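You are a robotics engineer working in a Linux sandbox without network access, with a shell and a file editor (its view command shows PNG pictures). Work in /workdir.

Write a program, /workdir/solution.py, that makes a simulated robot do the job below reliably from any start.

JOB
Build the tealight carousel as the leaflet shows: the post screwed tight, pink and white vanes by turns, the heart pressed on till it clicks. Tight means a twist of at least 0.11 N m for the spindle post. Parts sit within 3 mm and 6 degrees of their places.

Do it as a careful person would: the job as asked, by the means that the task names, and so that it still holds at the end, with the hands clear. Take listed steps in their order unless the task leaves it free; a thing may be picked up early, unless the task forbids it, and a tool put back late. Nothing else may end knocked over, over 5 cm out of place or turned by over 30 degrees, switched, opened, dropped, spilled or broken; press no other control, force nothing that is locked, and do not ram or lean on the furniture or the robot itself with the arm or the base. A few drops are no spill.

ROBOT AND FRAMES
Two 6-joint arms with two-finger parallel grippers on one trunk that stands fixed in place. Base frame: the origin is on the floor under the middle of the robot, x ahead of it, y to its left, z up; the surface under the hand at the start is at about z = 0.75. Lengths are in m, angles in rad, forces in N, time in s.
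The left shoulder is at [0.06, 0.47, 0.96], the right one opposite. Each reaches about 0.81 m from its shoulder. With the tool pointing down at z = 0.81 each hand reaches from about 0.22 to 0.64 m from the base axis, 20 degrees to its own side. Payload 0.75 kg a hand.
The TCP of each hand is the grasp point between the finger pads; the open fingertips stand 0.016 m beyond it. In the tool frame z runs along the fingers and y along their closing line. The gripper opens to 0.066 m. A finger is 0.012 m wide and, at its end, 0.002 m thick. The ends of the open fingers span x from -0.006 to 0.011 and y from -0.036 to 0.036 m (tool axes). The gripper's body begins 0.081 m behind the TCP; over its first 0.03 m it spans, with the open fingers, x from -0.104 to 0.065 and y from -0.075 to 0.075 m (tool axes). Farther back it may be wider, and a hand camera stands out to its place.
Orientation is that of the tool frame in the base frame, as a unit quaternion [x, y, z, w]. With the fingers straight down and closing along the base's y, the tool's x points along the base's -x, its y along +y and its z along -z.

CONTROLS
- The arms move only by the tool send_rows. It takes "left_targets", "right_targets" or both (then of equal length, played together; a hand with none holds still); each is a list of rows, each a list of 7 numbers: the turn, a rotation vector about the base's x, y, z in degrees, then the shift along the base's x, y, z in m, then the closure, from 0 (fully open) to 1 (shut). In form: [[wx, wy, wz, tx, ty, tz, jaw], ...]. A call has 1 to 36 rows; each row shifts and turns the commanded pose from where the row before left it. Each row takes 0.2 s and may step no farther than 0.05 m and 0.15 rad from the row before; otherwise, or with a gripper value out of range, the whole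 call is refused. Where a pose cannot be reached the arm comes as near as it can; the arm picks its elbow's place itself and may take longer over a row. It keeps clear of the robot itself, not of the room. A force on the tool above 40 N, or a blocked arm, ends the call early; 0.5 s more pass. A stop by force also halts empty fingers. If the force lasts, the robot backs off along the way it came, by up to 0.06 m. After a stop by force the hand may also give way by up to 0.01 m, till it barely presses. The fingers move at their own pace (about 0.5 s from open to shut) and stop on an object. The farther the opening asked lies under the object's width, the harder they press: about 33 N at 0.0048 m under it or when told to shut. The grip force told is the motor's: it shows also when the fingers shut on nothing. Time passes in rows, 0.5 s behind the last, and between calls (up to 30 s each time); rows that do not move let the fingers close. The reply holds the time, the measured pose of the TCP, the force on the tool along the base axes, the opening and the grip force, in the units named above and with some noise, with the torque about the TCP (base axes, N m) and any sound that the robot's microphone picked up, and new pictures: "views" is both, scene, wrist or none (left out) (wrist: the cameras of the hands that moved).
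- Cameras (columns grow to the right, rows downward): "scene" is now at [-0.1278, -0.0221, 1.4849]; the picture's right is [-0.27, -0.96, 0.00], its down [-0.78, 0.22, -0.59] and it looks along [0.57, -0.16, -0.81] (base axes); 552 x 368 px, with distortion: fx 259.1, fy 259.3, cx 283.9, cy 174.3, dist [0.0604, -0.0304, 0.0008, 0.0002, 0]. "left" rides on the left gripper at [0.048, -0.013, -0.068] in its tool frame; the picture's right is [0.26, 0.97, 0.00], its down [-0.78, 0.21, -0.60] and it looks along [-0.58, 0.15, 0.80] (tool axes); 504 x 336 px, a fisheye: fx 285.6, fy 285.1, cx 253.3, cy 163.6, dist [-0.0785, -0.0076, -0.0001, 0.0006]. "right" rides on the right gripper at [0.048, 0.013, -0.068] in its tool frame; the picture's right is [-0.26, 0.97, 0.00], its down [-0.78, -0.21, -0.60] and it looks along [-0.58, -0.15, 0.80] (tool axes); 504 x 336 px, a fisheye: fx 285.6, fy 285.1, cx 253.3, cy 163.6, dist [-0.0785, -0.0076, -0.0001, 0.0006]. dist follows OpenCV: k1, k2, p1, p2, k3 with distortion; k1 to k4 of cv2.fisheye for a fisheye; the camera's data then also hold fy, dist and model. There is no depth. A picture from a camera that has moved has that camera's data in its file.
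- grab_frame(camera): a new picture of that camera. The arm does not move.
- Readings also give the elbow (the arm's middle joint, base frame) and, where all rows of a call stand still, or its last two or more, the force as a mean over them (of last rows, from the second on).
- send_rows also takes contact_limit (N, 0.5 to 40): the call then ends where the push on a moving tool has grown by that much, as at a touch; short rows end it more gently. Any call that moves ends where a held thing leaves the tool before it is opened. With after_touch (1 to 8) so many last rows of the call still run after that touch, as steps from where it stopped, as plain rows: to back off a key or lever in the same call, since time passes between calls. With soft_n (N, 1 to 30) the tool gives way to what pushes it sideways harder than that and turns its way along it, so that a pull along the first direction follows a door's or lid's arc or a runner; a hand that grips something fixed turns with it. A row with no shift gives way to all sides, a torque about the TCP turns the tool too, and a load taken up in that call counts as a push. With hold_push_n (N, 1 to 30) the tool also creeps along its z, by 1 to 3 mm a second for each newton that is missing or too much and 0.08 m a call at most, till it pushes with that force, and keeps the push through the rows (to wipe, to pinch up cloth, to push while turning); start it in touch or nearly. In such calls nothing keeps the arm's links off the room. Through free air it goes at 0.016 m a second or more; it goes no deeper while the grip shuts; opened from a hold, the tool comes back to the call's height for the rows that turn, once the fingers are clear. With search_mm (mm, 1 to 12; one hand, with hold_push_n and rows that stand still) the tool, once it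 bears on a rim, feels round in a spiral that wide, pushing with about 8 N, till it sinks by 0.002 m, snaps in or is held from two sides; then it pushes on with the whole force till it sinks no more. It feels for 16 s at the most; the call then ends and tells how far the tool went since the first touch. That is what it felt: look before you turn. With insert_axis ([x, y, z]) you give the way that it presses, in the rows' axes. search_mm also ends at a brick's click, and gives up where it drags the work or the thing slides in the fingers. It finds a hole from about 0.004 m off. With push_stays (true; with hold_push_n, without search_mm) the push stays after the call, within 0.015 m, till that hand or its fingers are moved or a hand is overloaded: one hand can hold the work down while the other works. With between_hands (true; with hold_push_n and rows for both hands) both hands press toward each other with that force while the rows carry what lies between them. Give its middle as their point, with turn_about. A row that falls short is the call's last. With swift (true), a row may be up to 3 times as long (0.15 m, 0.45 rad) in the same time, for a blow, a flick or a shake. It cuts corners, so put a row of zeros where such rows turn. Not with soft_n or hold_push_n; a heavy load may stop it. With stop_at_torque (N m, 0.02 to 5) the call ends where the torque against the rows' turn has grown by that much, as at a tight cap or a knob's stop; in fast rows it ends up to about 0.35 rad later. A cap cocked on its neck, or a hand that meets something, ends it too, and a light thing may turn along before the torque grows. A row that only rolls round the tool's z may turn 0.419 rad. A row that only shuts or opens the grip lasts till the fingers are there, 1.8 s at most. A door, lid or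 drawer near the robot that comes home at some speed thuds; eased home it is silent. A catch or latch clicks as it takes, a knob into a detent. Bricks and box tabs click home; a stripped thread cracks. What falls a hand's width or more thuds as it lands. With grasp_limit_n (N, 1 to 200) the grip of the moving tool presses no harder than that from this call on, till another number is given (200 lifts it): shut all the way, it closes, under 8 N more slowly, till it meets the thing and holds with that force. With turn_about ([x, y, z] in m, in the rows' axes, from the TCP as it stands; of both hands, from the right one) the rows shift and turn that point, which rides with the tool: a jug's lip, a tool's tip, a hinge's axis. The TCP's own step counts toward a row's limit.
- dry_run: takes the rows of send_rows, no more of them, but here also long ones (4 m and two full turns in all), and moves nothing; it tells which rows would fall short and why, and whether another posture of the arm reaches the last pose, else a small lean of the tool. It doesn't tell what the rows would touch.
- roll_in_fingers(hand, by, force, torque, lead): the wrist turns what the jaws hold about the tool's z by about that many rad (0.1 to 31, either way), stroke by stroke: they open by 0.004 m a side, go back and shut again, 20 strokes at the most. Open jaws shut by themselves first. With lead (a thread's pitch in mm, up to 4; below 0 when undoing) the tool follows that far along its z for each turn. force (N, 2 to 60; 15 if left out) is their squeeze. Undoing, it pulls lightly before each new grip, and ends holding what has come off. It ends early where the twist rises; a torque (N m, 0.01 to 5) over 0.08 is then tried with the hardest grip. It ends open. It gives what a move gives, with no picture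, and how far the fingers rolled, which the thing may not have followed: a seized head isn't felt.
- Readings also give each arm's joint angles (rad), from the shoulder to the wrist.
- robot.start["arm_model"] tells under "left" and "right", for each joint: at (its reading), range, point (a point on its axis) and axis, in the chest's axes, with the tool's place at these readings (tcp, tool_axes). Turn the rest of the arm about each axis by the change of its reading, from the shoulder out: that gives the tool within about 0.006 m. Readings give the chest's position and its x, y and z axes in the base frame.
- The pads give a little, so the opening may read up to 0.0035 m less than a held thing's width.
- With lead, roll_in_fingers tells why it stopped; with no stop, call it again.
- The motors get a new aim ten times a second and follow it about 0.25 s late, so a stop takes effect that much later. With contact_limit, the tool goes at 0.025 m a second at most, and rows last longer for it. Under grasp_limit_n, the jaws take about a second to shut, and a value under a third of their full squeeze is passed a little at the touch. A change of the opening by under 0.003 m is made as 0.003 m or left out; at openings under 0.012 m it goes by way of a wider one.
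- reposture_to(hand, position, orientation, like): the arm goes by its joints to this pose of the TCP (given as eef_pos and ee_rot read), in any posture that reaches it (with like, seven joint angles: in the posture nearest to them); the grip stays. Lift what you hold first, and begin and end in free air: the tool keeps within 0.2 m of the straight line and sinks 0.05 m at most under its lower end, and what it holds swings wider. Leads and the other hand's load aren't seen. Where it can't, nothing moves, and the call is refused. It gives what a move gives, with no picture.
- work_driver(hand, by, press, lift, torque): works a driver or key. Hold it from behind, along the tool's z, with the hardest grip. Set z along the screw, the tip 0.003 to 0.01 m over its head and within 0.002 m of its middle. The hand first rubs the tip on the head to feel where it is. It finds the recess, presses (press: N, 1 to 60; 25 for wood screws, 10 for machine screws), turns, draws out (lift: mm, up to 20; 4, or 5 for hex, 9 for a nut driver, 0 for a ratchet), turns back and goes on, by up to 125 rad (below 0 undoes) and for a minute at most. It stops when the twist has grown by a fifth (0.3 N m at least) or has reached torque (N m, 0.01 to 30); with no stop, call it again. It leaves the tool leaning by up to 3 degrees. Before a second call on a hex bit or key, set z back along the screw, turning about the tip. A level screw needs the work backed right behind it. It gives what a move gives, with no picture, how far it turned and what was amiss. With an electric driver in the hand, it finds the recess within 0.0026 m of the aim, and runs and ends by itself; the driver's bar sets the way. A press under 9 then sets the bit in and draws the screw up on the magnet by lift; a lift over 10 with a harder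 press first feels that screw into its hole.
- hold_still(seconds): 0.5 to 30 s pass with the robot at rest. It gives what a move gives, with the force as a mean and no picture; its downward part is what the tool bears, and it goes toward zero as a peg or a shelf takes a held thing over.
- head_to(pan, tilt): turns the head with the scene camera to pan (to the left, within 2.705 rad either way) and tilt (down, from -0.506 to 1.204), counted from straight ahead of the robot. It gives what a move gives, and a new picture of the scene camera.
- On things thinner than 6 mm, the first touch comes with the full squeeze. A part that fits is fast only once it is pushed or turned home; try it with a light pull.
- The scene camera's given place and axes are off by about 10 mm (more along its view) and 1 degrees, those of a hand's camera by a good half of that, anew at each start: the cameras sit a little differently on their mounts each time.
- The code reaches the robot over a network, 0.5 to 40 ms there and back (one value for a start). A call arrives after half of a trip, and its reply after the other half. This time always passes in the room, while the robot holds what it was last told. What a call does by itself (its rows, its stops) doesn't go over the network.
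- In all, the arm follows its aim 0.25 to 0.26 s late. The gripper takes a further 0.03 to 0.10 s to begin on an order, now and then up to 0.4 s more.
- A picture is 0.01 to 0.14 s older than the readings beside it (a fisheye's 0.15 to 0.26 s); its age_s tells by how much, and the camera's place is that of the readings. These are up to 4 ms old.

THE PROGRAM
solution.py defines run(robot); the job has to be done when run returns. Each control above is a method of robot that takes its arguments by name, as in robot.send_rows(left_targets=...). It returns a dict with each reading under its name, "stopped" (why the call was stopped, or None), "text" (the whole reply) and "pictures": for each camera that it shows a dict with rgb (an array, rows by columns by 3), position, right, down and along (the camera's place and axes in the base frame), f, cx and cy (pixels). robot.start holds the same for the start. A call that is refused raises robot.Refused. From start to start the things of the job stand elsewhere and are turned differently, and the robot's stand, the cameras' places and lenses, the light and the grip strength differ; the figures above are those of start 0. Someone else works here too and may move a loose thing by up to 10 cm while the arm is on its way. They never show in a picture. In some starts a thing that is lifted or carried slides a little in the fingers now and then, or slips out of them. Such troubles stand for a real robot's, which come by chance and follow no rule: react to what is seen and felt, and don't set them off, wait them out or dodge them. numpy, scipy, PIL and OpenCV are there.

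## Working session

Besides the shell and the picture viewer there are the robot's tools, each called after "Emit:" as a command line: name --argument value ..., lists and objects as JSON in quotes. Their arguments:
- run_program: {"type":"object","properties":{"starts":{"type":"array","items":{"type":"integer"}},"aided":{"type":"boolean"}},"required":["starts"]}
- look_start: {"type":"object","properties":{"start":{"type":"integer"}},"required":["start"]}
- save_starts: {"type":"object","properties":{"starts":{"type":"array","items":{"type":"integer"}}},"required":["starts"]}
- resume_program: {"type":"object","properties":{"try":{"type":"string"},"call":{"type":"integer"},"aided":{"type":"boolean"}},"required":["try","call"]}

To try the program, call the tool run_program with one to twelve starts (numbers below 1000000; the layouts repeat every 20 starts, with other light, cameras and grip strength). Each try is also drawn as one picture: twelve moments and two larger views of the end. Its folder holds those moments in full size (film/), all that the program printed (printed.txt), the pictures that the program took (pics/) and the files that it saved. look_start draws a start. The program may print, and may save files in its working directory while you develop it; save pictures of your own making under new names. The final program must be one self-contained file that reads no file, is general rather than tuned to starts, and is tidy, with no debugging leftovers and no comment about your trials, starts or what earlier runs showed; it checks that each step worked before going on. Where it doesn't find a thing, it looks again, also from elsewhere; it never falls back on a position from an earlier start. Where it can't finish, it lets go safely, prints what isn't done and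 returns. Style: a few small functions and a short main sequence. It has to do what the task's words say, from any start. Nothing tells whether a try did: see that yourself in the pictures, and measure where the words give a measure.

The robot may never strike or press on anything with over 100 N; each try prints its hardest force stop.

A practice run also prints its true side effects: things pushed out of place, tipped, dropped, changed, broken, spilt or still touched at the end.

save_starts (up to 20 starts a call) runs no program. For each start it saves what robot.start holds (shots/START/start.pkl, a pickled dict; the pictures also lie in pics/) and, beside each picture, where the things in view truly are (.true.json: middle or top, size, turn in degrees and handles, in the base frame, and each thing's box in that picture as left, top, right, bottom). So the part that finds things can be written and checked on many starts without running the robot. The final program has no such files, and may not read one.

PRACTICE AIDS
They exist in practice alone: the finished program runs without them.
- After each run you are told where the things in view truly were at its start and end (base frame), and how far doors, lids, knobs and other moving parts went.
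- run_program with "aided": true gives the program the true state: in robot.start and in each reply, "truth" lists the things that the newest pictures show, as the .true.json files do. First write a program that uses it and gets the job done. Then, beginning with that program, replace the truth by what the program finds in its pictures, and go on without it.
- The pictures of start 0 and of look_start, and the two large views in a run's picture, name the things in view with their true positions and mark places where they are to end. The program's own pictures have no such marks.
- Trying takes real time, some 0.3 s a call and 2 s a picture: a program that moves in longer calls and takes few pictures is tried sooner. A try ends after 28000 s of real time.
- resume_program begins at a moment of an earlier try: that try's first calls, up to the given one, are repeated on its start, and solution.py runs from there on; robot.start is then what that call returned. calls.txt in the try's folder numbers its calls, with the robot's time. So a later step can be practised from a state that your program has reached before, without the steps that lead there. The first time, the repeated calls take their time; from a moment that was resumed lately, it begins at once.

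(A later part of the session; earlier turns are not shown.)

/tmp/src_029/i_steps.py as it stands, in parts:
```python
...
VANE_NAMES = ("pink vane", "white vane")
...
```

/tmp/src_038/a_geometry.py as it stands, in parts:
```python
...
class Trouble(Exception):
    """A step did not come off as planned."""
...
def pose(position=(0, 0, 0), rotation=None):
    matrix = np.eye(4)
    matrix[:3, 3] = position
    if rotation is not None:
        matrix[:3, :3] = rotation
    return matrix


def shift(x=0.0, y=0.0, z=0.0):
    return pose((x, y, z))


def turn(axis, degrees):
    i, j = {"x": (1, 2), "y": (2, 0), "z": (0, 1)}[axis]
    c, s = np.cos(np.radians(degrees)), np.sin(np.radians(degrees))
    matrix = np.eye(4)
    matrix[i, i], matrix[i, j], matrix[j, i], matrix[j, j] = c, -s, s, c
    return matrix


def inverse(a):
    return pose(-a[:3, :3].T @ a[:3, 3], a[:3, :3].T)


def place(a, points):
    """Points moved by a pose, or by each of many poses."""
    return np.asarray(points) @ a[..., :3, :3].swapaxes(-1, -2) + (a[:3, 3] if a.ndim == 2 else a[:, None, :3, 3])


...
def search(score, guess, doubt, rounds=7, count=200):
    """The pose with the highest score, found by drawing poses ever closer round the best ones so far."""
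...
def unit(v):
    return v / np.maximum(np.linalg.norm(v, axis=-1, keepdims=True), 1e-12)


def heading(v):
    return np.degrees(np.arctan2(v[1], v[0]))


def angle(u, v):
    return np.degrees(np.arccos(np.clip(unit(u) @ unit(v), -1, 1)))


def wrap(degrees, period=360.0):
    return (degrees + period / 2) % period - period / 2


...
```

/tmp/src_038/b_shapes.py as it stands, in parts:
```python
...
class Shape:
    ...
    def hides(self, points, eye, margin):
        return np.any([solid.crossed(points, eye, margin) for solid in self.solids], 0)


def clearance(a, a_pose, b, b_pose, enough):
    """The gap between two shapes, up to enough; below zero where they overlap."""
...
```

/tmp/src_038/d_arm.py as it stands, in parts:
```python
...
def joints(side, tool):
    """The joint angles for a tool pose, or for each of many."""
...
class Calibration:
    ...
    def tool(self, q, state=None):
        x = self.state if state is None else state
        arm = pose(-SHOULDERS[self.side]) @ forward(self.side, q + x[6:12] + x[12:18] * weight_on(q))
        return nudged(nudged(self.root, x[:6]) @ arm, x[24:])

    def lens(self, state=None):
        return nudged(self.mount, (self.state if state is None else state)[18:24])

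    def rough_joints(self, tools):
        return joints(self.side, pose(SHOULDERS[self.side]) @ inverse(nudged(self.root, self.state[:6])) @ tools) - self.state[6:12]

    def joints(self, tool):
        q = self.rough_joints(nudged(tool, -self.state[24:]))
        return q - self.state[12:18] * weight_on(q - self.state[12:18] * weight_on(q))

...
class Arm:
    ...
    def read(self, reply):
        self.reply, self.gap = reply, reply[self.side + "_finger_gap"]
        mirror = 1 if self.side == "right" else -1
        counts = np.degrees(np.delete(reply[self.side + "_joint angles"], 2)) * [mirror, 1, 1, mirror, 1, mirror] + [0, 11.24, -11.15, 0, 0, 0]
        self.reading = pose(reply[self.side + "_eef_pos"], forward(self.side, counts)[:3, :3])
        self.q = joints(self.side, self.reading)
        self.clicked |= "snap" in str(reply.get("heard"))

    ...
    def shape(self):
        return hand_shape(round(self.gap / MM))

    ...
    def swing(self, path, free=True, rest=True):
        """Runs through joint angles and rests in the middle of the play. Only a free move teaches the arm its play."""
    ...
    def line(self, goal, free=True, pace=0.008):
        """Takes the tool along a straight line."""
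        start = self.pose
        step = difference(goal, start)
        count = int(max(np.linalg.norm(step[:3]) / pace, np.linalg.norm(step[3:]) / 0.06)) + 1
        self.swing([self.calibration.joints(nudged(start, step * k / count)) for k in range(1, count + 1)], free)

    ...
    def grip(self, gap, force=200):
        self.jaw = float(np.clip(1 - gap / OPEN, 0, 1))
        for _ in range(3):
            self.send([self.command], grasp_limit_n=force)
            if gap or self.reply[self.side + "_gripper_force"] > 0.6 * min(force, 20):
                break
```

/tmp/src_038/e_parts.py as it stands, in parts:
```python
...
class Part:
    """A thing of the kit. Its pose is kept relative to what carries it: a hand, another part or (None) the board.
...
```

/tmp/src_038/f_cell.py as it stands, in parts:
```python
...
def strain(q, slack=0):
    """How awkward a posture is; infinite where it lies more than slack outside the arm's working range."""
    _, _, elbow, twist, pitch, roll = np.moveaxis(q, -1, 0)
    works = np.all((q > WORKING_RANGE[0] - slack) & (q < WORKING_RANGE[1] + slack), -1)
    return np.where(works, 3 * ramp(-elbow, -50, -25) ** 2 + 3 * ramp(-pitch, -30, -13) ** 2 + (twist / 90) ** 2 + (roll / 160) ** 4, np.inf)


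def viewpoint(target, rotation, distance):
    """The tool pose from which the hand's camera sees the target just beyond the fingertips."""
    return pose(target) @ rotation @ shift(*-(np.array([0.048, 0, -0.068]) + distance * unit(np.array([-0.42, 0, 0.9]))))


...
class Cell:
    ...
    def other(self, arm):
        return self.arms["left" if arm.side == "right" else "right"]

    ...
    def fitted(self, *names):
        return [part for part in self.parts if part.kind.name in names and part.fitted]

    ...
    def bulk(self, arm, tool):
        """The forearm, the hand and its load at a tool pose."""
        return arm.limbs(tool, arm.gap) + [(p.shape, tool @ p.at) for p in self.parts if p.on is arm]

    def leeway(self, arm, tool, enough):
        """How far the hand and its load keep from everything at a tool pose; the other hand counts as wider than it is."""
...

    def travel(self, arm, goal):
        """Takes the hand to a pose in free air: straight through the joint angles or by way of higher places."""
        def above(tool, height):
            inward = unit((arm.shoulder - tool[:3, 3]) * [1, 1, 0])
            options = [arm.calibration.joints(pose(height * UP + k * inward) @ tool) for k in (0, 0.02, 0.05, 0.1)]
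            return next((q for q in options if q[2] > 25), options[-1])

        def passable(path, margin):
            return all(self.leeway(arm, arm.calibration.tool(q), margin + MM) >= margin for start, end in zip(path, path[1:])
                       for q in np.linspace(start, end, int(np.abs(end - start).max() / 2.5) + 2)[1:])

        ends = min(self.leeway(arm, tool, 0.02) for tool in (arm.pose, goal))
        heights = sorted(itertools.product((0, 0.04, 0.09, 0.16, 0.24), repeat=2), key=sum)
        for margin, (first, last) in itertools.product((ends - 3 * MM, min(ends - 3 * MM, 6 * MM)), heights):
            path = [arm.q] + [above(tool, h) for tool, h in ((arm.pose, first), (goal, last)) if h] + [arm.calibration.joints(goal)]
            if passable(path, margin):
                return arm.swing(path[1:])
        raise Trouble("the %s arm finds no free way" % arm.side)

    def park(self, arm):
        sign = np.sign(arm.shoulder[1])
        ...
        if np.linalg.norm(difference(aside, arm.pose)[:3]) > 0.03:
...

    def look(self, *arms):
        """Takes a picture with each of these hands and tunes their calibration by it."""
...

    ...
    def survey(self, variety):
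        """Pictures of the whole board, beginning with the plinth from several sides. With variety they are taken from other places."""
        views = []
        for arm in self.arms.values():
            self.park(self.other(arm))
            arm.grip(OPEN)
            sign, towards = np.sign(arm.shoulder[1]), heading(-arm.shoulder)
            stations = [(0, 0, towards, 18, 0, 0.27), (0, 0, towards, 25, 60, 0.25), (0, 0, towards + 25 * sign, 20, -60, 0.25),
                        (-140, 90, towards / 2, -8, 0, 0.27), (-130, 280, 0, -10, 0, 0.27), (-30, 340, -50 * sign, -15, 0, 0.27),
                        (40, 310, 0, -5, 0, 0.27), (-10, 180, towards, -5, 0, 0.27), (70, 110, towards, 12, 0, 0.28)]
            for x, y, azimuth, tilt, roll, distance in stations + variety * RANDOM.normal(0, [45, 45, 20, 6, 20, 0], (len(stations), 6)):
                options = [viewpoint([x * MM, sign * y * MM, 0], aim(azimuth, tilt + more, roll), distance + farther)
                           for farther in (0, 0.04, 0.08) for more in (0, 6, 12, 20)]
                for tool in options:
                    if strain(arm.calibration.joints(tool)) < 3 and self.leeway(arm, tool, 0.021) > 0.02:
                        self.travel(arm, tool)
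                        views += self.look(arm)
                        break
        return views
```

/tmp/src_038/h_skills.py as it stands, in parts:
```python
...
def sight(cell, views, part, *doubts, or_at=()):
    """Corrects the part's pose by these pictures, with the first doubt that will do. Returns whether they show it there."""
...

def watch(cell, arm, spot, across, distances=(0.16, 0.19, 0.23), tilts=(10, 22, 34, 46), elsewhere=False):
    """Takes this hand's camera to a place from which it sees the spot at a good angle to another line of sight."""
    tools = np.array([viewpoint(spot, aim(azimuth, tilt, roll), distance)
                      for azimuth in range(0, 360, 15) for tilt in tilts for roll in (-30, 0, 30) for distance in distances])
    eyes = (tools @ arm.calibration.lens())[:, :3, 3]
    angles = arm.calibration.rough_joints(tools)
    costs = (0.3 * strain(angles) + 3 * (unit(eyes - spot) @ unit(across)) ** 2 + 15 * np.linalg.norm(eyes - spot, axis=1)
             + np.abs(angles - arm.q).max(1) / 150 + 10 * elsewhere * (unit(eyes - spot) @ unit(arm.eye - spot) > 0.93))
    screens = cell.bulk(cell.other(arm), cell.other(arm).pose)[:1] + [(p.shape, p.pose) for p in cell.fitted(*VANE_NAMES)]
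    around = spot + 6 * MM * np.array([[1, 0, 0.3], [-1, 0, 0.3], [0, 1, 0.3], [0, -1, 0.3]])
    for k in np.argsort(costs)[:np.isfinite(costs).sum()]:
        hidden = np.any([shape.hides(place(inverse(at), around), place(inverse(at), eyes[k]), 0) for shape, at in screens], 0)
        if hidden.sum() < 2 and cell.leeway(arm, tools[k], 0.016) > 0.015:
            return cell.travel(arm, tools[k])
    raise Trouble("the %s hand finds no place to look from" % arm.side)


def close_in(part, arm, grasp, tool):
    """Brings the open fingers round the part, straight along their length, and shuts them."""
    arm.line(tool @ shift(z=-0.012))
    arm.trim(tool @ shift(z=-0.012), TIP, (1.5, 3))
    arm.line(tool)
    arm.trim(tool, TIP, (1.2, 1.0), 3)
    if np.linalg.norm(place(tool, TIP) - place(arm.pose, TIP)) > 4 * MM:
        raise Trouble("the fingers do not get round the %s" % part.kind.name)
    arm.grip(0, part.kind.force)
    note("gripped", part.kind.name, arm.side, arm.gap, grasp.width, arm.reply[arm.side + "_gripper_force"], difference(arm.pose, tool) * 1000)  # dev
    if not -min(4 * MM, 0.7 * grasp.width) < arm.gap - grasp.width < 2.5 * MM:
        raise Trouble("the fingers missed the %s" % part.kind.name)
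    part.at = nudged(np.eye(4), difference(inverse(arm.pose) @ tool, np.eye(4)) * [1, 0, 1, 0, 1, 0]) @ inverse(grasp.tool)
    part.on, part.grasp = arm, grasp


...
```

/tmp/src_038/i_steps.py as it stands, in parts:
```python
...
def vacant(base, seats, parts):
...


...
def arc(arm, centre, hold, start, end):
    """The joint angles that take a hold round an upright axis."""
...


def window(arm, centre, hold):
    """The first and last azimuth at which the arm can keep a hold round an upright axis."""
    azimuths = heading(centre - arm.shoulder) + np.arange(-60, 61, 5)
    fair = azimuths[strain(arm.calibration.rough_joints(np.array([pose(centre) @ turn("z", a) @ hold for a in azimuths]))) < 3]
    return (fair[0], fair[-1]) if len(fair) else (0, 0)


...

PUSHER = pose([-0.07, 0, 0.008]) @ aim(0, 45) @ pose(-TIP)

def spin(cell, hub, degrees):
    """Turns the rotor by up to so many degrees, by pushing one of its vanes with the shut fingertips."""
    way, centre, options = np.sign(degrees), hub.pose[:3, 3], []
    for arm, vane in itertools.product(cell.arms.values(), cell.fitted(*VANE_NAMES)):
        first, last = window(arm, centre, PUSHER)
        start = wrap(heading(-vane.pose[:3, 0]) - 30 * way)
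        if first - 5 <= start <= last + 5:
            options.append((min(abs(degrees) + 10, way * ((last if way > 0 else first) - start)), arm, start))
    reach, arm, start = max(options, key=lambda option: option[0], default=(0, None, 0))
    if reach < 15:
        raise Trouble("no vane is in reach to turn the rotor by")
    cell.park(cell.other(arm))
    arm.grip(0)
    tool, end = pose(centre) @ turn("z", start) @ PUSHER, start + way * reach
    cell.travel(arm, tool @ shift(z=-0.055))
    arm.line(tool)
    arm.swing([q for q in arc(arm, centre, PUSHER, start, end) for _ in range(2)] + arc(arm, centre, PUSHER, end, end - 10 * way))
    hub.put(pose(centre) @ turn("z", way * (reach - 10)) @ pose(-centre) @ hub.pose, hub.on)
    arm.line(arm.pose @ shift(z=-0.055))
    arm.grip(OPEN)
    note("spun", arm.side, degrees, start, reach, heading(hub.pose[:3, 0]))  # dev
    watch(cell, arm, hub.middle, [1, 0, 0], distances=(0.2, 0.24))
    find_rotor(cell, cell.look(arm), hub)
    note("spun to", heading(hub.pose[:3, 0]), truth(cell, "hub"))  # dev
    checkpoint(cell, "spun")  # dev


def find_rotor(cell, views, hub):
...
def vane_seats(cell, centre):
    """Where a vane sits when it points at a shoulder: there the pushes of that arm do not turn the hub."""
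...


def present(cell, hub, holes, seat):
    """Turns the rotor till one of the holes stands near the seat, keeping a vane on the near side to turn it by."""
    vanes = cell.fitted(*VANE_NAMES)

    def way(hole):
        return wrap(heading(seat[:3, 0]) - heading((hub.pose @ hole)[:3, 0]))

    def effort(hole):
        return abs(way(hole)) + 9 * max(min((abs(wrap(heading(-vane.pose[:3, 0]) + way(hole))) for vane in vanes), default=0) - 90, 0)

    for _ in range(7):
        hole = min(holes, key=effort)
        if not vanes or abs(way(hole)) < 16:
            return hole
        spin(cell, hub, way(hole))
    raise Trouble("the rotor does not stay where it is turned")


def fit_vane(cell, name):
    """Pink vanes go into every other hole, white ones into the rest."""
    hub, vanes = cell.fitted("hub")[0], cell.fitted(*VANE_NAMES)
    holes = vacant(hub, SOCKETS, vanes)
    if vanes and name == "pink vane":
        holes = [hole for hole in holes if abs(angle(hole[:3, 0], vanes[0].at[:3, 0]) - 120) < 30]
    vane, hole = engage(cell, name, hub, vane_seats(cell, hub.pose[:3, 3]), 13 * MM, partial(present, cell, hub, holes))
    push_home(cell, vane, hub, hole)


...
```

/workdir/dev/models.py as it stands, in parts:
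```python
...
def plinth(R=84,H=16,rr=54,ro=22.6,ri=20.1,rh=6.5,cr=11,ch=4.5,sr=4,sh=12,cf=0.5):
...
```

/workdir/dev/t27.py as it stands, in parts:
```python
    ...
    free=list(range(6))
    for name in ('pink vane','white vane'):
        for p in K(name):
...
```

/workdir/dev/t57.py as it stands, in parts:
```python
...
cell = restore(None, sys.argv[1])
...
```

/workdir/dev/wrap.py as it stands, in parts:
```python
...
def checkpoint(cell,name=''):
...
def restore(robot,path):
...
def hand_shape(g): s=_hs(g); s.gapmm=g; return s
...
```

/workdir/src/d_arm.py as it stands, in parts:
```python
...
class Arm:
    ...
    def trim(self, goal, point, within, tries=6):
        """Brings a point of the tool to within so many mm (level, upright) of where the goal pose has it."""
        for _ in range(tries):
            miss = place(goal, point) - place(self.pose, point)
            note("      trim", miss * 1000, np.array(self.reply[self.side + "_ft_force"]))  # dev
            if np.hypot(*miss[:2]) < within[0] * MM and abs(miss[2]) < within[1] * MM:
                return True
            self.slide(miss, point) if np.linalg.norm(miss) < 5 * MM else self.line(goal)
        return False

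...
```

```bash
cd /workdir; export OMP_NUM_THREADS=1; python - <<'E'
import re
def sub(f,a,b):
    s=open(f).read(); assert s.count(a)==1,(f,a,s.count(a)); open(f,'w').write(s.replace(a,b))
f='src/f_cell.py'
sub(f,'''    def travel(self, arm, goal):
        """Takes the hand to a pose in free air: straight through the joint angles or by way of higher places."""''',
'''    def route(self, arm, goal):
        """The joint angles that take the hand to a pose in free air, straight or by way of higher places; None where none do."""''')
sub(f,'''                return arm.swing(path[1:])
        raise Trouble("the %s arm finds no free way" % arm.side)
''','''                return path[1:]
        return None

    def travel(self, arm, *goals):
        """Takes the hand to the first of the poses to which there is a free way."""
        if not self.visit(arm, goals):
            raise Trouble("the %s arm finds no free way" % arm.side)

    def visit(self, arm, goals):
        path = next(filter(None, (self.route(arm, goal) for goal in itertools.islice(goals, 4))), None)
        if path:
            arm.swing(path)
        return bool(path)
''')
sub(f,'''                for tool in options:
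                    if strain(arm.calibration.joints(tool)) < 3 and self.leeway(arm, tool, 0.021) > 0.02:
                        self.travel(arm, tool)
                        views += self.look(arm)
                        break
''','''                if self.visit(arm, (tool for tool in options if strain(arm.calibration.joints(tool)) < 3 and self.leeway(arm, tool, 0.021) > 0.02)):
                    views += self.look(arm)
''')
sub(f,'''    def travel(self, arm, *goals):
        """Takes the hand to the first of the poses to which there is a free way."""
        if not self.visit(arm, goals):
            raise Trouble("the %s arm finds no free way" % arm.side)

    def visit(self, arm, goals):
        path''','''    def travel(self, arm, goal):
        if not self.visit(arm, [goal]):
            raise Trouble("the %s arm finds no free way" % arm.side)

    def visit(self, arm, goals):
        """Takes the hand to the first of the poses to which there is a free way. Returns whether there was one."""
        path''')
f='src/h_skills.py'
s=open(f).read(); a=s.index('def watch('); b=s.index('def close_in(')
s=s[:a]+'''def watch(cell, arm, spot, across, nearest=0.16, tilts=(10, 22, 34, 46), elsewhere=False):
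    """Takes this hand's camera to a place from which it sees the spot at a good angle to another line of sight."""
    def clear(k):
        hidden = np.any([shape.hides(place(inverse(at), around), place(inverse(at), eyes[k]), 0) for shape, at in screens], 0)
        return hidden.sum() < 2 and cell.leeway(arm, tools[k], 0.016) > 0.015

    tools = np.array([viewpoint(spot, aim(azimuth, tilt, roll), nearest + farther)
                      for azimuth in range(0, 360, 15) for tilt in tilts for roll in (-30, 0, 30) for farther in (0, 0.03, 0.07, 0.12, 0.18)])
    eyes = (tools @ arm.calibration.lens())[:, :3, 3]
    angles, distances = arm.calibration.rough_joints(tools), np.linalg.norm(eyes - spot, axis=1)
    costs = (0.3 * strain(angles) + 3 * (unit(eyes - spot) @ unit(across)) ** 2 + 15 * distances + 5 * (distances > nearest + 0.095)
             + np.abs(angles - arm.q).max(1) / 150 + 10 * elsewhere * (unit(eyes - spot) @ unit(arm.eye - spot) > 0.93))
    screens = cell.bulk(cell.other(arm), cell.other(arm).pose)[:1] + [(p.shape, p.pose) for p in cell.fitted(*VANE_NAMES)]
    around = spot + 6 * MM * np.array([[1, 0, 0.3], [-1, 0, 0.3], [0, 1, 0.3], [0, -1, 0.3]])
    if not cell.visit(arm, (tools[k] for k in np.argsort(costs)[:np.isfinite(costs).sum()] if clear(k))):
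        raise Trouble("the %s hand finds no place to look from" % arm.side)


'''+s[b:]
open(f,'w').write(s)
sub('src/i_steps.py','distances=(0.2, 0.24))','nearest=0.2)')
E
grep -n "no place" runs/038_start6[89]/log.txt | cut -c1-100; W=220 dev/lg.sh 038_start68 150 169 . "trim\|stock\|reg"; W=220 dev/lg.sh 038_start69 405 435 . "trim\|stock\|reg"; python dev/t57.py runs/038_start68/ck_169.pkl 7;  python dev/t57.py runs/038_start69/ck_435.pkl 7
```

```text
runs/038_start68/log.txt:149:[169 361s 498r] TROUBLE the left hand finds no place to look from Trace
runs/038_start69/log.txt:403:[435 1026s 1613r] TROUBLE the right hand finds no place to look from ge
152 fit 026 plinth sup 0.79 n 8811 [-0.2 0.35 0.1 ] [ 0. -0. 0.1]
152 STEP a tealight in its ring
152 plan tealight right True 31 gap 0.049 roll 0 [-198.81 67.77 -2.49] 0 [ 37.83 -38.32 16.64] 0
155 fit 027 tealight sup 1.00 n 50 [-2.91 -0.22 1.46] [-0.6 -0.5 -0.1]
158 fit 028 tealight sup 1.00 n 50 [ 3.2 -1.37 -0.87] [0.7 0.9 0.2]
158 fit 029 tealight sup 0.83 n 100 [-0.51 1.09 -1.33] [ 1.1 -0.4 0.2]
165 gripped tealight right 0.0365 0.038 12.6 [-0.39 -0.27 0.4 5.4 -3.33 4.99]
167 fit 030 tealight sup 0.97 n 58 [-0.54 0.05 1.22] [-0.4 0.6 -0.1]
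169 TROUBLE the left hand finds no place to look from 
169 CHECKPOINT trouble
405 gripped hub right 0.0558 0.0572 32.7 [ 0.31 -2.17 -0.12 -2.62 -5.76 1.21]
407 fit 076 hub sup 0.92 n 266 [-0.65 -0.5 -6.52] [-0.4 1.1 -0.1]
409 fit 077 hub sup 0.97 n 266 [ 0.02 -0.03 -0.07] [-0. 0. -0.1]
411 laying [-0.28 0.62 1.77 -1.08 -0.74 -3.05] [-0.6 -0.8 0.2]
417 fit 078 hub sup 0.88 n 584 [-0.37 -0.56 -1.5 ] [0.1 0.2 0.1]
417 CHECKPOINT laid
417 plan hub left True 21 gap 0.066 roll 0 [-130.65 -119.94 0.26] 0 [ 0.35 0.63 119.28] 0
421 fit 079 hub sup 0.78 n 292 [-0.08 -0.37 -0.54] [-0.3 -0.1 0.2]
424 fit 080 hub sup 0.81 n 292 [0.34 0.81 0.25] [ 0.3 0. -0.4]
424 fit 081 hub sup 0.81 n 584 [-0.03 -0.09 0.12] [-0. -0. 0.1]
431 gripped hub left 0.0558 0.0572 33.5 [ 0.63 0.11 0.28 -0. 1.79 -5.08]
433 fit 082 hub sup 1.00 n 271 [ 0.38 -0.01 0.4 ] [ 0. -0.1 0. ]
435 TROUBLE the right hand finds no place to look from ge(cell, "hub", post, [pose(post.pose[:3, 3]) @ HUB_HOME @ between @ yaw for yaw in about(30, 60)], 39.5 * MM) | ~~~~~~^^^^^^^^^^^^^^^^^^^^^^^^^^^^^^^^
435 CHECKPOINT trouble
tealight [ 0.037 -0.037  0.021] right [ 43.751  65.213  46.657 -34.378  50.601  68.504] 33.73118314484348 -6.709195845083443 [-0.48   0.537  0.201]
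59 [56  1  1  0  1] 0 []
105 [73  7  4  0 21] 58 [45  6  3  0  4]
hub [-0.001  0.001  0.155] left [-48.088  48.078  49.153  20.185  70.304 -56.473] 24.440604665590197 5.873134002886429 [-0.421 -0.558  0.201]
98 [74 13  3  4  4] 3 [1 1 1]
127 [88 14  6  6 13] 96 [70 11  3  3  9]
```

```bash
cd /workdir; export OMP_NUM_THREADS=1; cat > dev/t58.py <<'E'
exec(open('/workdir/dev/wrap.py').read())
import sys
for ck in sys.argv[1:]:
    cell = restore(None, ck)
    part = [p for p in cell.parts if p.held][0]; holder = part.on; arm = cell.other(holder)
    spot = part.pose[:3,3] - 7 * MM * UP
    arm.swing = lambda path: print('path', len(path), 'eye dist', np.linalg.norm((arm.calibration.tool(path[-1]) @ arm.calibration.lens())[:3,3] - spot), angle((arm.calibration.tool(path[-1]) @ arm.calibration.lens())[:3,3] - spot, holder.eye - spot))
    t=time.time(); watch(cell, arm, spot, holder.eye - spot); print(time.time()-t)
    hub = cell.plinth.pose @ POST_HOME @ HUB_HOME
    for a in cell.arms.values():
        print(a.side, heading(hub[:3,3]-a.shoulder), window(a, hub[:3,3], PUSHER), [window(a, hub[:3,3], pose([-0.07, 0, 0.008]) @ aim(s, 45) @ pose(-TIP)) for s in (-35,35)])
E
python dev/t58.py runs/038_start68/ck_169.pkl runs/038_start69/ck_435.pkl
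```

```text
path 1 eye dist 0.27105168998584483 55.51123321617026
0.41951775550842285
left -48.28453016149863 (np.float64(-88.28453016149862), np.float64(-3.2845301614986298)) [(np.float64(-63.28453016149863), np.float64(11.71546983850137)), (np.float64(-108.28453016149862), np.float64(-33.28453016149863))]
right 39.980919787390064 (np.float64(-20.019080212609936), np.float64(99.98091978739006)) [(np.float64(-0.019080212609935643), np.float64(99.98091978739006)), (np.float64(-20.019080212609936), np.float64(79.98091978739006))]
path 1 eye dist 0.23515101117719334 61.71785803011949
0.20795655250549316
left -43.09769521780417 (np.float64(-103.09769521780417), np.float64(16.902304782195827)) [(np.float64(-93.09769521780417), np.float64(16.902304782195827)), (np.float64(-103.09769521780417), np.float64(11.902304782195827))]
right 52.987014039888024 (np.float64(7.987014039888024), np.float64(97.98701403988802)) [(np.float64(32.987014039888024), np.float64(112.98701403988802)), (np.float64(-7.012985960111976), np.float64(72.98701403988802))]
```

```bash
cd /workdir; export OMP_NUM_THREADS=1; cat > dev/t59.py <<'E'
exec(open('/workdir/dev/wrap.py').read())
for c in [(.49,-.065),(.49,.085),(.54,-.065),(.54,-.015),(.54,.035),(.58,0)]:
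    centre=np.array([*c,.759+.119])
    for side in SHOULDERS:
        h=heading(centre-SHOULDERS[side]); out=[]
        for tilt,skew in ((45,0),(45,-25),(45,25),(45,-45),(45,45),(55,-45),(55,45)):
            hold=pose([-0.07, 0, 0.008]) @ aim(skew, tilt) @ pose(-TIP)
            az=h+np.arange(-120,121,5); f=az[strain(joints(side,np.array([pose(centre)@turn('z',a)@hold for a in az])))<3]
            out.append((int(f[0]),int(f[-1])) if len(f) else None)
        print(c,side[0],int(h),out)
# clearances at entry
hub=np.eye(4)
for tilt,skew in ((45,0),(45,25),(45,45),(55,45)):
  for way in (1,-1):
    hold=pose([-0.07, 0, 0.008]) @ aim(-way*skew, tilt) @ pose(-TIP); r=[]
    for lead in range(10,50,4):
        v0=turn('z',180+way*lead)@SOCKETS[0]; v1=turn('z',180+way*(lead-60))@SOCKETS[0]
        r.append('%d:%4.1f/%4.1f'%(lead,*[1000*min(clearance(hand_shape(0),hold@shift(z=-b),VANES['pink'],v,0.02) for b in (0,.01,.02,.035)) for v in (v0,v1)]))
    print(tilt,skew,way,' '.join(r))
E
python dev/t59.py
```

```text
(0.49, -0.065) l -51 [(-101, -1), (-86, 18), (-121, -16), (-71, 28), (-131, -31), (-71, 33), (-136, -31)]
(0.49, -0.065) r 43 [(-31, 118), (-16, 133), (-46, 103), (-1, 148), (-61, 88), (-1, 153), (-66, 88)]
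(0.49, 0.085) l -41 [(-121, 38), (-101, 53), (-136, 18), (-91, 68), (-151, 8), (-86, 68), (-151, 3)]
(0.49, 0.085) r 52 [(7, 97), (22, 117), (-12, 82), (37, 127), (-22, 67), (37, 132), (-27, 67)]
(0.54, -0.065) l -48 [(-93, -3), (-73, 11), (-108, -23), (-58, 21), (-118, -38), (-58, 26), (-123, -38)]
(0.54, -0.065) r 40 [(-24, 105), (-9, 125), (-44, 90), (5, 135), (-54, 75), (5, 140), (-59, 75)]
(0.54, -0.015) l -45 [(-95, 4), (-80, 24), (-115, -10), (-65, 34), (-125, -25), (-65, 39), (-130, -25)]
(0.54, -0.015) r 43 [(-16, 103), (3, 118), (-31, 83), (18, 133), (-46, 68), (18, 133), (-46, 68)]
(0.54, 0.035) l -42 [(-102, 17), (-87, 37), (-122, 2), (-72, 47), (-132, -12), (-72, 52), (-137, -12)]
(0.54, 0.035) r 46 [(-3, 96), (16, 111), (-18, 76), (31, 126), (-33, 61), (26, 131), (-38, 66)]
(0.58, 0) l -42 [(-92, 7), (-72, 22), (-107, -12), (-57, 32), (-117, -27), (-57, 37), (-122, -27)]
(0.58, 0) r 42 [(-7, 92), (12, 107), (-22, 72), (27, 117), (-32, 57), (27, 122), (-37, 57)]
45 0 1 10:-2.7/20.0 14:-2.0/20.0 18:-0.5/20.0 22: 3.9/17.0 26: 7.5/13.5 30:10.8/ 9.4 34:14.2/ 5.4 38:17.5/ 0.3 42:20.0/-5.6 46:20.0/-6.2
45 0 -1 10:-6.1/20.0 14:-6.2/20.0 18:-5.6/20.0 22: 0.3/17.5 26: 5.4/14.2 30: 9.4/10.8 34:13.5/ 7.5 38:17.0/ 3.9 42:20.0/-0.5 46:20.0/-2.0
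45 25 1 10:-2.3/20.0 14:-2.2/17.1 18: 1.2/14.7 22: 4.9/12.1 26: 8.6/ 6.5 30:12.1/ 0.9 34:15.7/-4.6 38:18.7/-6.7 42:20.0/-5.3 46:20.0/-3.6
45 25 -1 10:-5.7/20.0 14:-4.4/20.0 18: 0.3/16.6 22: 4.4/12.6 26: 8.7/ 8.8 30:12.2/ 5.0 34:16.1/ 1.5 38:19.5/-1.6 42:20.0/-2.9 46:20.0/-2.7
45 45 1 10:-2.5/10.4 14:-2.0/ 6.2 18: 1.9/ 4.4 22: 5.7/-0.6 26: 9.4/-5.4 30:13.3/-6.7 34:16.8/-5.7 38:20.0/-3.5 42:20.0/-4.7 46:20.0/-6.4
45 45 -1 10:-5.1/15.9 14:-0.8/12.5 18: 3.6/ 9.9 22: 7.2/ 6.7 26:11.3/ 3.8 30:14.6/ 1.1 34:17.9/-1.3 38:20.0/-3.0 42:20.0/-2.5 46:20.0/-5.1
55 45 1 10:-2.5/10.1 14:-0.8/ 5.6 18: 2.8/ 3.8 22: 6.3/-0.9 26:10.0/-5.6 30:12.9/-8.0 34:16.2/-7.2 38:19.7/-5.8 42:20.0/-4.4 46:20.0/-6.3
55 45 -1 10:-2.4/13.5 14: 2.1/10.4 18: 6.0/ 6.9 22: 9.7/ 3.2 26:13.5/ 0.5 30:16.8/-1.8 34:20.0/-3.6 38:20.0/-5.7 42:20.0/-8.2 46:20.0/-8.0
```

```bash
cd /workdir; python - <<'E'
import glob,re,numpy as np
D=[]
for f in sorted(glob.glob('runs/03[458]_*/log.txt')):
    L=[l for l in open(f) if ' spun ' in l and 'CHECK' not in l and 'TROUBLE' not in l]
    for a,b in zip(L,L[1:]):
        m=re.search(r'spun (left|right) (\S+) (\S+) (\S+) (\S+)',a); n=re.search(r'spun to (\S+)',b)
        if m and n:
            deg,start,reach,exp=map(float,m.groups()[1:]); d=(float(n[1])-exp+180)%360-180
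            D.append((d*np.sign(deg),deg,start,reach,f[5:16]))
x=np.array([d[0] for d in D]); print(len(x),np.percentile(x,[0,5,25,50,75,95,100]).round(1))
print([tuple(round(v) if not isinstance(v,str) else v for v in d) for d in sorted(D)[-5:]+sorted(D)[:4]])
E
```

```text
172 [-9.6 -7.8 -5.6 -3.9 -2.6 -0.8  0.6]
[(0, -24, -17, 34, '035_start62'), (0, -44, -7, 54, '034_start48'), (1, -24, -26, 34, '034_start48'), (1, -44, -2, 54, '035_start60'), (1, -52, 10, 62, '035_start61'), (-10, 116, -15, 119, '035_start58'), (-9, 126, -80, 96, '035_start55'), (-9, 145, -95, 115, '035_start61'), (-9, 117, -16, 115, '034_start48')]
```

```bash
cd /workdir; export OMP_NUM_THREADS=1; python - <<'E'
def sub(f,a,b):
    s=open(f).read(); assert s.count(a)==1,(f,a,s.count(a)); open(f,'w').write(s.replace(a,b))
f='src/i_steps.py'
s=open(f).read(); a=s.index('def present('); b=s.index('def fit_vane(')
s=s[:a]+'''def present(cell, hub, holes, seat):
    """Turns the rotor till one of the holes stands near the seat, always keeping a vane on the near side to turn it by."""
    def effort(option):
        if not vanes or abs(option[1]) < 16:
            return abs(option[1])
        pushers = np.r_[np.linspace(0, option[1], 9) - 30 * np.sign(option[1]), option[1]]
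        farthest = np.abs(wrap(pushers[:, None] + [heading(-vane.pose[:3, 0]) for vane in vanes])).min(1).max()
        return abs(option[1]) + 20 * max(farthest - 90, 0)

    vanes = cell.fitted(*VANE_NAMES)
    for _ in range(9):
        ways = [wrap(heading(seat[:3, 0]) - heading((hub.pose @ hole)[:3, 0])) for hole in holes]
        hole, way = min(((hole, way + more) for hole, way in zip(holes, ways) for more in (0, 360, -360)), key=effort)
        if not vanes or abs(way) < 16 or not spin(cell, hub, way):
            return hole
    raise Trouble("the rotor does not stay where it is turned")


'''+s[b:]
open(f,'w').write(s)
sub(f,'''by pushing one of its vanes with the shut fingertips."""''','''by pushing a vane with the shut fingertips. Returns whether one was in reach."""''')
sub(f,'''        raise Trouble("no vane is in reach to turn the rotor by")''','''        return False''')
sub(f,'''    checkpoint(cell, "spun")  # dev
''','''    checkpoint(cell, "spun")  # dev
    return True
''')
E
cat > dev/t60.py <<'E'
exec(open('/workdir/dev/wrap.py').read())
rng=np.random.default_rng(0); note=lambda *a:0
cell=restore(None,'runs/038_start73/ck_1131.pkl'); base=[p for p in cell.parts if 'vane' not in p.kind.name]; hub=cell.fitted('hub')[0]
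roots={s:a.calibration.root.copy() for s,a in cell.arms.items()}
N=[0];STUCK=[0]
def spin(cell,hub,degrees):
    way, centre, options = np.sign(degrees), hub.pose[:3, 3], []
    for arm, vane in itertools.product(cell.arms.values(), cell.fitted(*VANE_NAMES)):
        first, last = W[arm.side]
        start = wrap(heading(-vane.pose[:3, 0]) - 30 * way)
        if first - 5 <= start <= last + 5:
            options.append((min(abs(degrees) + 10, way * ((last if way > 0 else first) - start)), arm, start))
    reach, arm, start = max(options, key=lambda option: option[0], default=(0, None, 0))
    if reach<15: STUCK[0]+=1; print('stuck',round(degrees),[round(heading(-v.pose[:3,0])) for v in cell.fitted(*VANE_NAMES)],W); return False
    hub.put(pose(centre) @ turn("z", way * (reach - 10-rng.uniform(0,9))) @ pose(-centre) @ hub.pose, hub.on); N[0]+=1
    return True
for c in [(.49,-.065),(.49,-.015),(.49,.085),(.54,-.065),(.54,-.015),(.54,.035),(.57,0)]:
    for s,a in cell.arms.items():
        a.calibration.root=pose(SHOULDERS[s]-[*c,.759]); a.calibration.state[:]=0; a.shoulder=a.calibration.root[:3,3]
    W={s:tuple(int(x) for x in window(a,hub.pose[:3,3],PUSHER)) for s,a in cell.arms.items()}
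    N[0]=STUCK[0]=0; worst=0
    for trial in range(150):
        cell.parts=list(base); hub.put(pose(hub.pose[:3,3])@turn('z',rng.uniform(0,360)),hub.on)
        for name in ['pink vane']*3+['white vane']*3:
            vanes=cell.fitted(*VANE_NAMES); holes = vacant(hub, SOCKETS, vanes)
            if vanes and name == "pink vane": holes = [hole for hole in holes if abs(angle(hole[:3, 0], vanes[0].at[:3, 0]) - 120) < 30]
            for again in range(1+(trial%2)*2):
                n=N[0]; hole=present(cell,hub,holes,vane_seats(cell,hub.pose[:3,3])[rng.integers(2)]); worst=max(worst,N[0]-n)
            v=Part(KINDS[name],hole); v.on=hub; v.fitted=True; cell.parts.append(v)
    print(c,W,'spins',N[0]/150,'worst',worst,'stuck',STUCK[0])
E
python dev/t60.py 2>&1 | tail -40
```

```text
stuck -260 [72, -168] {'left': (-101, 18), 'right': (7, 97)}
stuck -144 [76] {'left': (-101, 18), 'right': (7, 97)}
stuck -264 [76, -164] {'left': (-101, 18), 'right': (7, 97)}
stuck -140 [72] {'left': (-101, 18), 'right': (7, 97)}
stuck -261 [-167, 73] {'left': (-101, 18), 'right': (7, 97)}
stuck -260 [-168, 72] {'left': (-101, 18), 'right': (7, 97)}
stuck -142 [75] {'left': (-101, 18), 'right': (7, 97)}
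stuck -263 [-165, 75] {'left': (-101, 18), 'right': (7, 97)}
stuck -140 [72] {'left': (-101, 18), 'right': (7, 97)}
stuck -260 [72, -168] {'left': (-101, 18), 'right': (7, 97)}
stuck -261 [73, -167] {'left': (-101, 18), 'right': (7, 97)}
stuck -263 [-165, 75] {'left': (-101, 18), 'right': (7, 97)}
stuck -142 [75] {'left': (-101, 18), 'right': (7, 97)}
stuck -142 [75] {'left': (-101, 18), 'right': (7, 97)}
stuck -262 [75, -165] {'left': (-101, 18), 'right': (7, 97)}
stuck -265 [-162, 78] {'left': (-101, 18), 'right': (7, 97)}
stuck -260 [-167, 73] {'left': (-101, 18), 'right': (7, 97)}
stuck -143 [76] {'left': (-101, 18), 'right': (7, 97)}
stuck -143 [76] {'left': (-101, 18), 'right': (7, 97)}
stuck -263 [76, -164] {'left': (-101, 18), 'right': (7, 97)}
stuck -263 [76, -164] {'left': (-101, 18), 'right': (7, 97)}
stuck -145 [77] {'left': (-101, 18), 'right': (7, 97)}
stuck -264 [-163, 77] {'left': (-101, 18), 'right': (7, 97)}
stuck -264 [-163, 77] {'left': (-101, 18), 'right': (7, 97)}
stuck -145 [78] {'left': (-101, 18), 'right': (7, 97)}
stuck -145 [78] {'left': (-101, 18), 'right': (7, 97)}
stuck -265 [78, -162] {'left': (-101, 18), 'right': (7, 97)}
stuck -264 [76, -164] {'left': (-101, 18), 'right': (7, 97)}
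stuck -260 [-168, 72] {'left': (-101, 18), 'right': (7, 97)}
stuck -260 [-168, 72] {'left': (-101, 18), 'right': (7, 97)}
stuck -147 [79] {'left': (-101, 18), 'right': (7, 97)}
stuck -147 [79] {'left': (-101, 18), 'right': (7, 97)}
stuck -147 [79] {'left': (-101, 18), 'right': (7, 97)}
Traceback (most recent call last):
  File "/workdir/dev/t60.py", line 28, in <module>
    n=N[0]; hole=present(cell,hub,holes,vane_seats(cell,hub.pose[:3,3])[rng.integers(2)]); worst=max(worst,N[0]-n)
                 ~~~~~~~^^^^^^^^^^^^^^^^^^^^^^^^^^^^^^^^^^^^^^^^^^^^^^^^^^^^^^^^^^^^^^^^^
  File "/workdir/src/i_steps.py", line 177, in present
    raise Trouble("the rotor does not stay where it is turned")
Trouble: the rotor does not stay where it is turned
```

```bash
cd /workdir; export OMP_NUM_THREADS=1; cat > /tmp/c.py <<'E'
exec(open('/workdir/dev/wrap.py').read())
for skew in (-22,0,22):
  for way in (1,-1):
    hold=pose([-0.07, 0, 0.008]) @ aim(skew, 45) @ pose(-TIP); r=[]
    for lead in range(20,42,3):
        v0=turn('z',180+way*lead)@SOCKETS[0]; v1=turn('z',180+way*(lead-60))@SOCKETS[0]
        r.append('%d:%4.1f/%4.1f'%(lead,*[1000*min(clearance(hand_shape(0),hold@shift(z=-b),VANES['pink'],v,0.02) for b in (0,.01,.02,.035)) for v in (v0,v1)]))
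    print(skew,way,' '.join(r))
E
python /tmp/c.py
```

```text
-22 1 20: 3.3/14.8 23: 5.8/12.5 26: 8.4/ 8.2 29:11.1/ 3.9 32:13.7/-0.4 35:16.1/-4.6 38:18.2/-6.6 41:20.0/-6.9
-22 -1 20:-6.7/19.6 23:-6.7/17.5 26:-3.2/15.4 29: 1.0/12.8 32: 5.3/10.0 35: 9.6/ 7.3 38:12.9/ 4.7 41:15.3/ 2.2
0 1 20: 1.8/19.1 23: 5.1/16.4 26: 7.5/13.5 29: 9.7/10.5 32:12.3/ 7.4 35:14.9/ 4.2 38:17.5/ 0.3 41:19.8/-4.2
0 -1 20:-2.7/18.8 23: 1.8/16.5 26: 5.4/14.2 29: 8.6/11.8 32:11.5/ 9.2 35:14.3/ 6.6 38:17.0/ 3.9 41:19.7/ 0.8
22 1 20:-2.9/20.0 23:-0.5/18.3 26: 2.4/15.7 29: 4.9/12.9 32: 7.9/10.0 35:10.7/ 7.0 38:13.9/ 3.9 41:16.7/ 0.9
22 -1 20: 1.9/15.9 23: 5.1/12.6 26: 8.2/ 9.9 29:11.2/ 6.8 32:14.1/ 4.2 35:16.8/ 1.3 38:19.4/-1.2 41:20.0/-3.1
```

```bash
cd /workdir; export OMP_NUM_THREADS=1; python - <<'E'
def sub(f,a,b):
    s=open(f).read(); assert s.count(a)==1,(f,a,s.count(a)); open(f,'w').write(s.replace(a,b))
f='src/i_steps.py'
sub(f,'''def window(arm, centre, hold):''','''def window(arm, centre, hold, widest=60):''')
sub(f,'''np.arange(-60, 61, 5)''','''np.arange(-widest, widest + 1, 5)''')
sub(f,'''PUSHER = pose([-0.07, 0, 0.008]) @ aim(0, 45) @ pose(-TIP)''','''PUSHERS = [turn("z", -0.2 * skew) @ pose([-0.07, 0, 0.008]) @ aim(skew, 45) @ pose(-TIP) for skew in (0, -22, 22)]''')
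s=open(f).read(); a=s.index('    for arm, vane in itertools.product(cell.arms.values(), cell.fitted(*VANE_NAMES)):'); b=s.index('    hub.put(pose(centre) @ turn("z", way * (reach - 10))')
s=s[:a]+'''    for pusher, arm, vane in itertools.product(PUSHERS, cell.arms.values(), cell.fitted(*VANE_NAMES)):
        first, last = window(arm, centre, pusher, 75)
        start = wrap(heading(-vane.pose[:3, 0]) - 30 * way)
        if first - 5 <= start <= last + 5:
            options.append((min(abs(degrees) + 14, way * ((last if way > 0 else first) - start)), arm, pusher, start))
    reach, arm, pusher, start = max(options, key=lambda option: option[0], default=(0, None, None, 0))
    if reach < 18:
        return False
    cell.park(cell.other(arm))
    arm.grip(0)
    tool, end = pose(centre) @ turn("z", start) @ pusher, start + way * reach
    cell.travel(arm, tool @ shift(z=-0.055))
    arm.line(tool)
    arm.swing([q for q in arc(arm, centre, pusher, start, end) for _ in range(2)] + arc(arm, centre, pusher, end, end - 10 * way))
'''+s[b:]
s=s.replace('way * (reach - 10))','way * (reach - 14))')
open(f,'w').write(s)
sub(f,'''        pushers = np.r_[np.linspace(0, option[1], 9) - 30 * np.sign(option[1]), option[1]]
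        farthest = np.abs(wrap(pushers[:, None] + [heading(-vane.pose[:3, 0]) for vane in vanes])).min(1).max()
        return abs(option[1]) + 20 * max(farthest - 90, 0)
''','''        pushed = np.r_[np.linspace(-30 * np.sign(option[1]), option[1] - 16 * np.sign(option[1]), 25), 1.0 * option[1]]
        farthest = np.abs(wrap(pushed[:, None] + [heading(-vane.pose[:3, 0]) for vane in vanes])).min(1).max()
        return abs(option[1]) + 1000 * (farthest > 108)
''')
E
python - <<'E'
s=open('/workdir/dev/t60.py').read()
a=s.index('    for arm, vane in'); b=s.index('    if reach<15')
s=s[:a]+'''    for k, arm, vane in itertools.product(range(3),cell.arms.values(), cell.fitted(*VANE_NAMES)):
        first, last = W[arm.side][k]
        start = wrap(heading(-vane.pose[:3, 0]) - 30 * way)
        if first - 5 <= start <= last + 5:
            options.append((min(abs(degrees) + 14, way * ((last if way > 0 else first) - start)), arm, start))
    reach, arm, start = max(options, key=lambda option: option[0], default=(0, None, 0))
    H.append((round(degrees),round(reach),[round(heading(-v.pose[:3,0])) for v in cell.fitted(*VANE_NAMES)]))
'''+s[b:]
s=s.replace('reach<15','reach<18').replace('N=[0];','H=[];N=[0];').replace("W={s:tuple(int(x) for x in window(a,hub.pose[:3,3],PUSHER)) for s,a in cell.arms.items()}","W={s:[tuple(int(x) for x in window(a,hub.pose[:3,3],P,75)) for P in PUSHERS] for s,a in cell.arms.items()}").replace(",W); return False",",H[-4:]) if STUCK[0]<4 else 0; return False")
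s=s.replace("n=N[0]; hole=present(cell,hub,holes,vane_seats(cell,hub.pose[:3,3])[rng.integers(2)]); worst=max(worst,N[0]-n)","""n=N[0]
                try: hole=present(cell,hub,holes,vane_seats(cell,hub.pose[:3,3])[rng.integers(2)]); worst=max(worst,N[0]-n)
                except Trouble: print(H[-9:]); raise""")
open('/workdir/dev/t60.py','w').write(s)
E
python dev/t60.py 2>&1 | tail -40
```

```text
stuck -47 [-124] [(-95, 65, [-16, 104, -136, 164, -76]), (-46, 60, [-65, 55, 175, 115, -125]), (-93, 63, [-78]), (-47, 17, [-124])]
stuck -44 [113, -127] [(-153, 137, [-44, 76]), (-34, 48, [-163, -43]), (-93, 63, [162, -78]), (-44, 14, [113, -127])]
stuck -42 [-129] [(-131, 115, [54]), (-33, 47, [-44]), (-93, 63, [-78]), (-42, 12, [-129])]
(0.49, -0.065) {'left': [(-101, -1), (-91, 8), (-111, -11)], 'right': [(-31, 118), (-21, 118), (-31, 108)]} spins 11.133333333333333 worst 3 stuck 28
(0.49, -0.015) {'left': [(-108, 11), (-98, 21), (-118, 1)], 'right': [(-18, 111), (-8, 121), (-28, 101)]} spins 11.033333333333333 worst 3 stuck 0
stuck 52 [120] [(-29, 43, [141, -99, 21, -39]), (-116, 130, [108, -132, -12, -72, 48]), (91, 55, [82]), (52, 17, [120])]
stuck 52 [120] [(-116, 130, [108, -132, -12, -72, 48]), (91, 55, [82]), (52, 17, [120]), (52, 17, [120])]
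stuck 52 [120] [(91, 55, [82]), (52, 17, [120]), (52, 17, [120]), (52, 17, [120])]
(0.49, 0.085) {'left': [(-116, 33), (-111, 33), (-116, 28)], 'right': [(7, 97), (17, 107), (-2, 87)]} spins 11.38 worst 3 stuck 68
stuck -52 [-116, 124] [(-161, 125, [81, -39]), (-52, 66, [-28, -148]), (-86, 51, [-82, 158]), (-52, 17, [-116, 124])]
stuck -52 [124, -116] [(-123, 107, [-77, 43]), (-31, 45, [-169, -49]), (-88, 53, [160, -80]), (-52, 17, [124, -116])]
stuck 30 [130, -110] [(-88, 53, [160, -80]), (-52, 17, [124, -116]), (36, 21, [124, -116]), (30, 15, [130, -110])]
(0.54, -0.065) {'left': [(-93, -3), (-78, 6), (-103, -18)], 'right': [(-24, 105), (-14, 115), (-34, 95)]} spins 10.786666666666667 worst 4 stuck 76
stuck -39 [113, -127] [(-73, 52, [-124, -4]), (-35, 49, [-162, -42]), (-87, 62, [162, -78]), (-39, 13, [113, -127])]
stuck -38 [-127] [(123, 121, [-108, 12, 132, 72, -48]), (-30, 44, [-47]), (-85, 60, [-80]), (-38, 13, [-127])]
stuck -38 [-127] [(-30, 44, [-47]), (-85, 60, [-80]), (-38, 13, [-127]), (-38, 13, [-127])]
(0.54, -0.015) {'left': [(-95, 4), (-85, 19), (-110, -5)], 'right': [(-16, 103), (-1, 113), (-26, 88)]} spins 11.386666666666667 worst 4 stuck 40
stuck 45 [122] [(39, 53, [39]), (86, 56, [80]), (49, 19, [117]), (45, 14, [122])]
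stuck 48 [119, -121] [(154, 123, [-76, 44]), (47, 61, [31, 151]), (88, 57, [79, -161]), (48, 17, [119, -121])]
stuck -36 [113, -127] [(48, 17, [119, -121]), (-41, 21, [119, -121]), (-38, 18, [116, -124]), (-36, 15, [113, -127])]
(0.54, 0.035) {'left': [(-102, 17), (-92, 27), (-112, 7)], 'right': [(-3, 96), (11, 106), (-13, 81)]} spins 11.166666666666666 worst 4 stuck 45
stuck 44 [119, -121] [(150, 101, [-73, 47]), (64, 78, [13, 133]), (82, 51, [81, -159]), (44, 13, [119, -121])]
stuck -41 [119, -121] [(64, 78, [13, 133]), (82, 51, [81, -159]), (44, 13, [119, -121]), (-41, 11, [119, -121])]
stuck 275 [162, -78] [(-63, 77, [-14]), (-118, 87, [-80, 40]), (-44, 58, [-153, -33]), (275, 0, [162, -78])]
(0.57, 0) {'left': [(-92, 7), (-82, 17), (-102, -2)], 'right': [(-7, 92), (2, 102), (-17, 82)]} spins 11.16 worst 4 stuck 94
```

```bash
cd /workdir; export OMP_NUM_THREADS=1; python - <<'E'
def sub(f,a,b):
    s=open(f).read(); assert s.count(a)==1,(f,a,s.count(a)); open(f,'w').write(s.replace(a,b))
f='src/i_steps.py'
sub(f,'''        return abs(option[1]) + 1000 * (farthest > 108)''','''        return abs(option[1]) + 100 * max(farthest - 100, 0)''')
sub(f,''', 25), 1.0 * option[1]]''',''', 90), option[1]]''')
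E
python dev/t60.py 2>&1 | tail -40
```

```text
(0.49, -0.065) {'left': [(-101, -1), (-91, 8), (-111, -11)], 'right': [(-31, 118), (-21, 118), (-31, 108)]} spins 11.706666666666667 worst 3 stuck 0
(0.49, -0.015) {'left': [(-108, 11), (-98, 21), (-118, 1)], 'right': [(-18, 111), (-8, 121), (-28, 101)]} spins 11.233333333333333 worst 3 stuck 0
stuck -150 [82] [(24, 38, [114, -6, -126, 174, 54]), (123, 107, [-44]), (25, 39, [53]), (-150, 0, [82])]
stuck -270 [82, -158] [(266, 131, [172, -68]), (146, 131, [-68, 52]), (33, 47, [45, 165]), (-270, 0, [82, -158])]
stuck -150 [82] [(119, 84, [-127, 113, -7, 53]), (51, 65, [-59, -179, 61, 121]), (26, 40, [-8, -128, 112, 172, 52]), (-150, 0, [82])]
(0.49, 0.085) {'left': [(-116, 33), (-111, 33), (-116, 28)], 'right': [(7, 97), (17, 107), (-2, 87)]} spins 11.58 worst 3 stuck 9
stuck 151 [-79] [(-38, 52, [-102, 138, 18, -42, -162]), (-123, 107, [43]), (-28, 42, [-52]), (151, 0, [-79])]
stuck 151 [-79] [(-123, 107, [43]), (-28, 42, [-52]), (151, 0, [-79]), (151, 0, [-79])]
stuck 155 [-83] [(-28, 42, [-112, 8, 128, -172, -52]), (-98, 82, [18]), (-28, 42, [-52]), (155, 0, [-83])]
(0.54, -0.065) {'left': [(-93, -3), (-78, 6), (-103, -18)], 'right': [(-24, 105), (-14, 115), (-34, 95)]} spins 10.446666666666667 worst 4 stuck 61
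(0.54, -0.015) {'left': [(-95, 4), (-85, 19), (-110, -5)], 'right': [(-16, 103), (-1, 113), (-26, 88)]} spins 11.526666666666667 worst 4 stuck 0
stuck -155 [81] [(-59, 73, [-15]), (154, 123, [-76]), (48, 62, [30]), (-155, 0, [81])]
stuck -275 [81, -159] [(154, 123, [-76]), (48, 62, [30]), (-155, 0, [81]), (-275, 0, [81, -159])]
stuck -155 [82] [(-49, 63, [-25]), (152, 121, [-74]), (42, 56, [36]), (-155, 0, [82])]
(0.54, 0.035) {'left': [(-102, 17), (-92, 27), (-112, 7)], 'right': [(-3, 96), (11, 106), (-13, 81)]} spins 11.553333333333333 worst 4 stuck 12
stuck 276 [161, -79] [(-65, 79, [-12]), (-125, 94, [-73, 47]), (-46, 60, [-151, -31]), (276, 0, [161, -79])]
stuck 276 [161, -79] [(-125, 94, [-73, 47]), (-46, 60, [-151, -31]), (276, 0, [161, -79]), (276, 0, [161, -79])]
stuck -158 [80] [(-79, 93, [62, -178, -58, 2, -118]), (119, 89, [-42]), (47, 61, [30]), (-158, 0, [80])]
(0.57, 0) {'left': [(-92, 7), (-82, 17), (-102, -2)], 'right': [(-7, 92), (2, 102), (-17, 82)]} spins 9.92 worst 4 stuck 119
```

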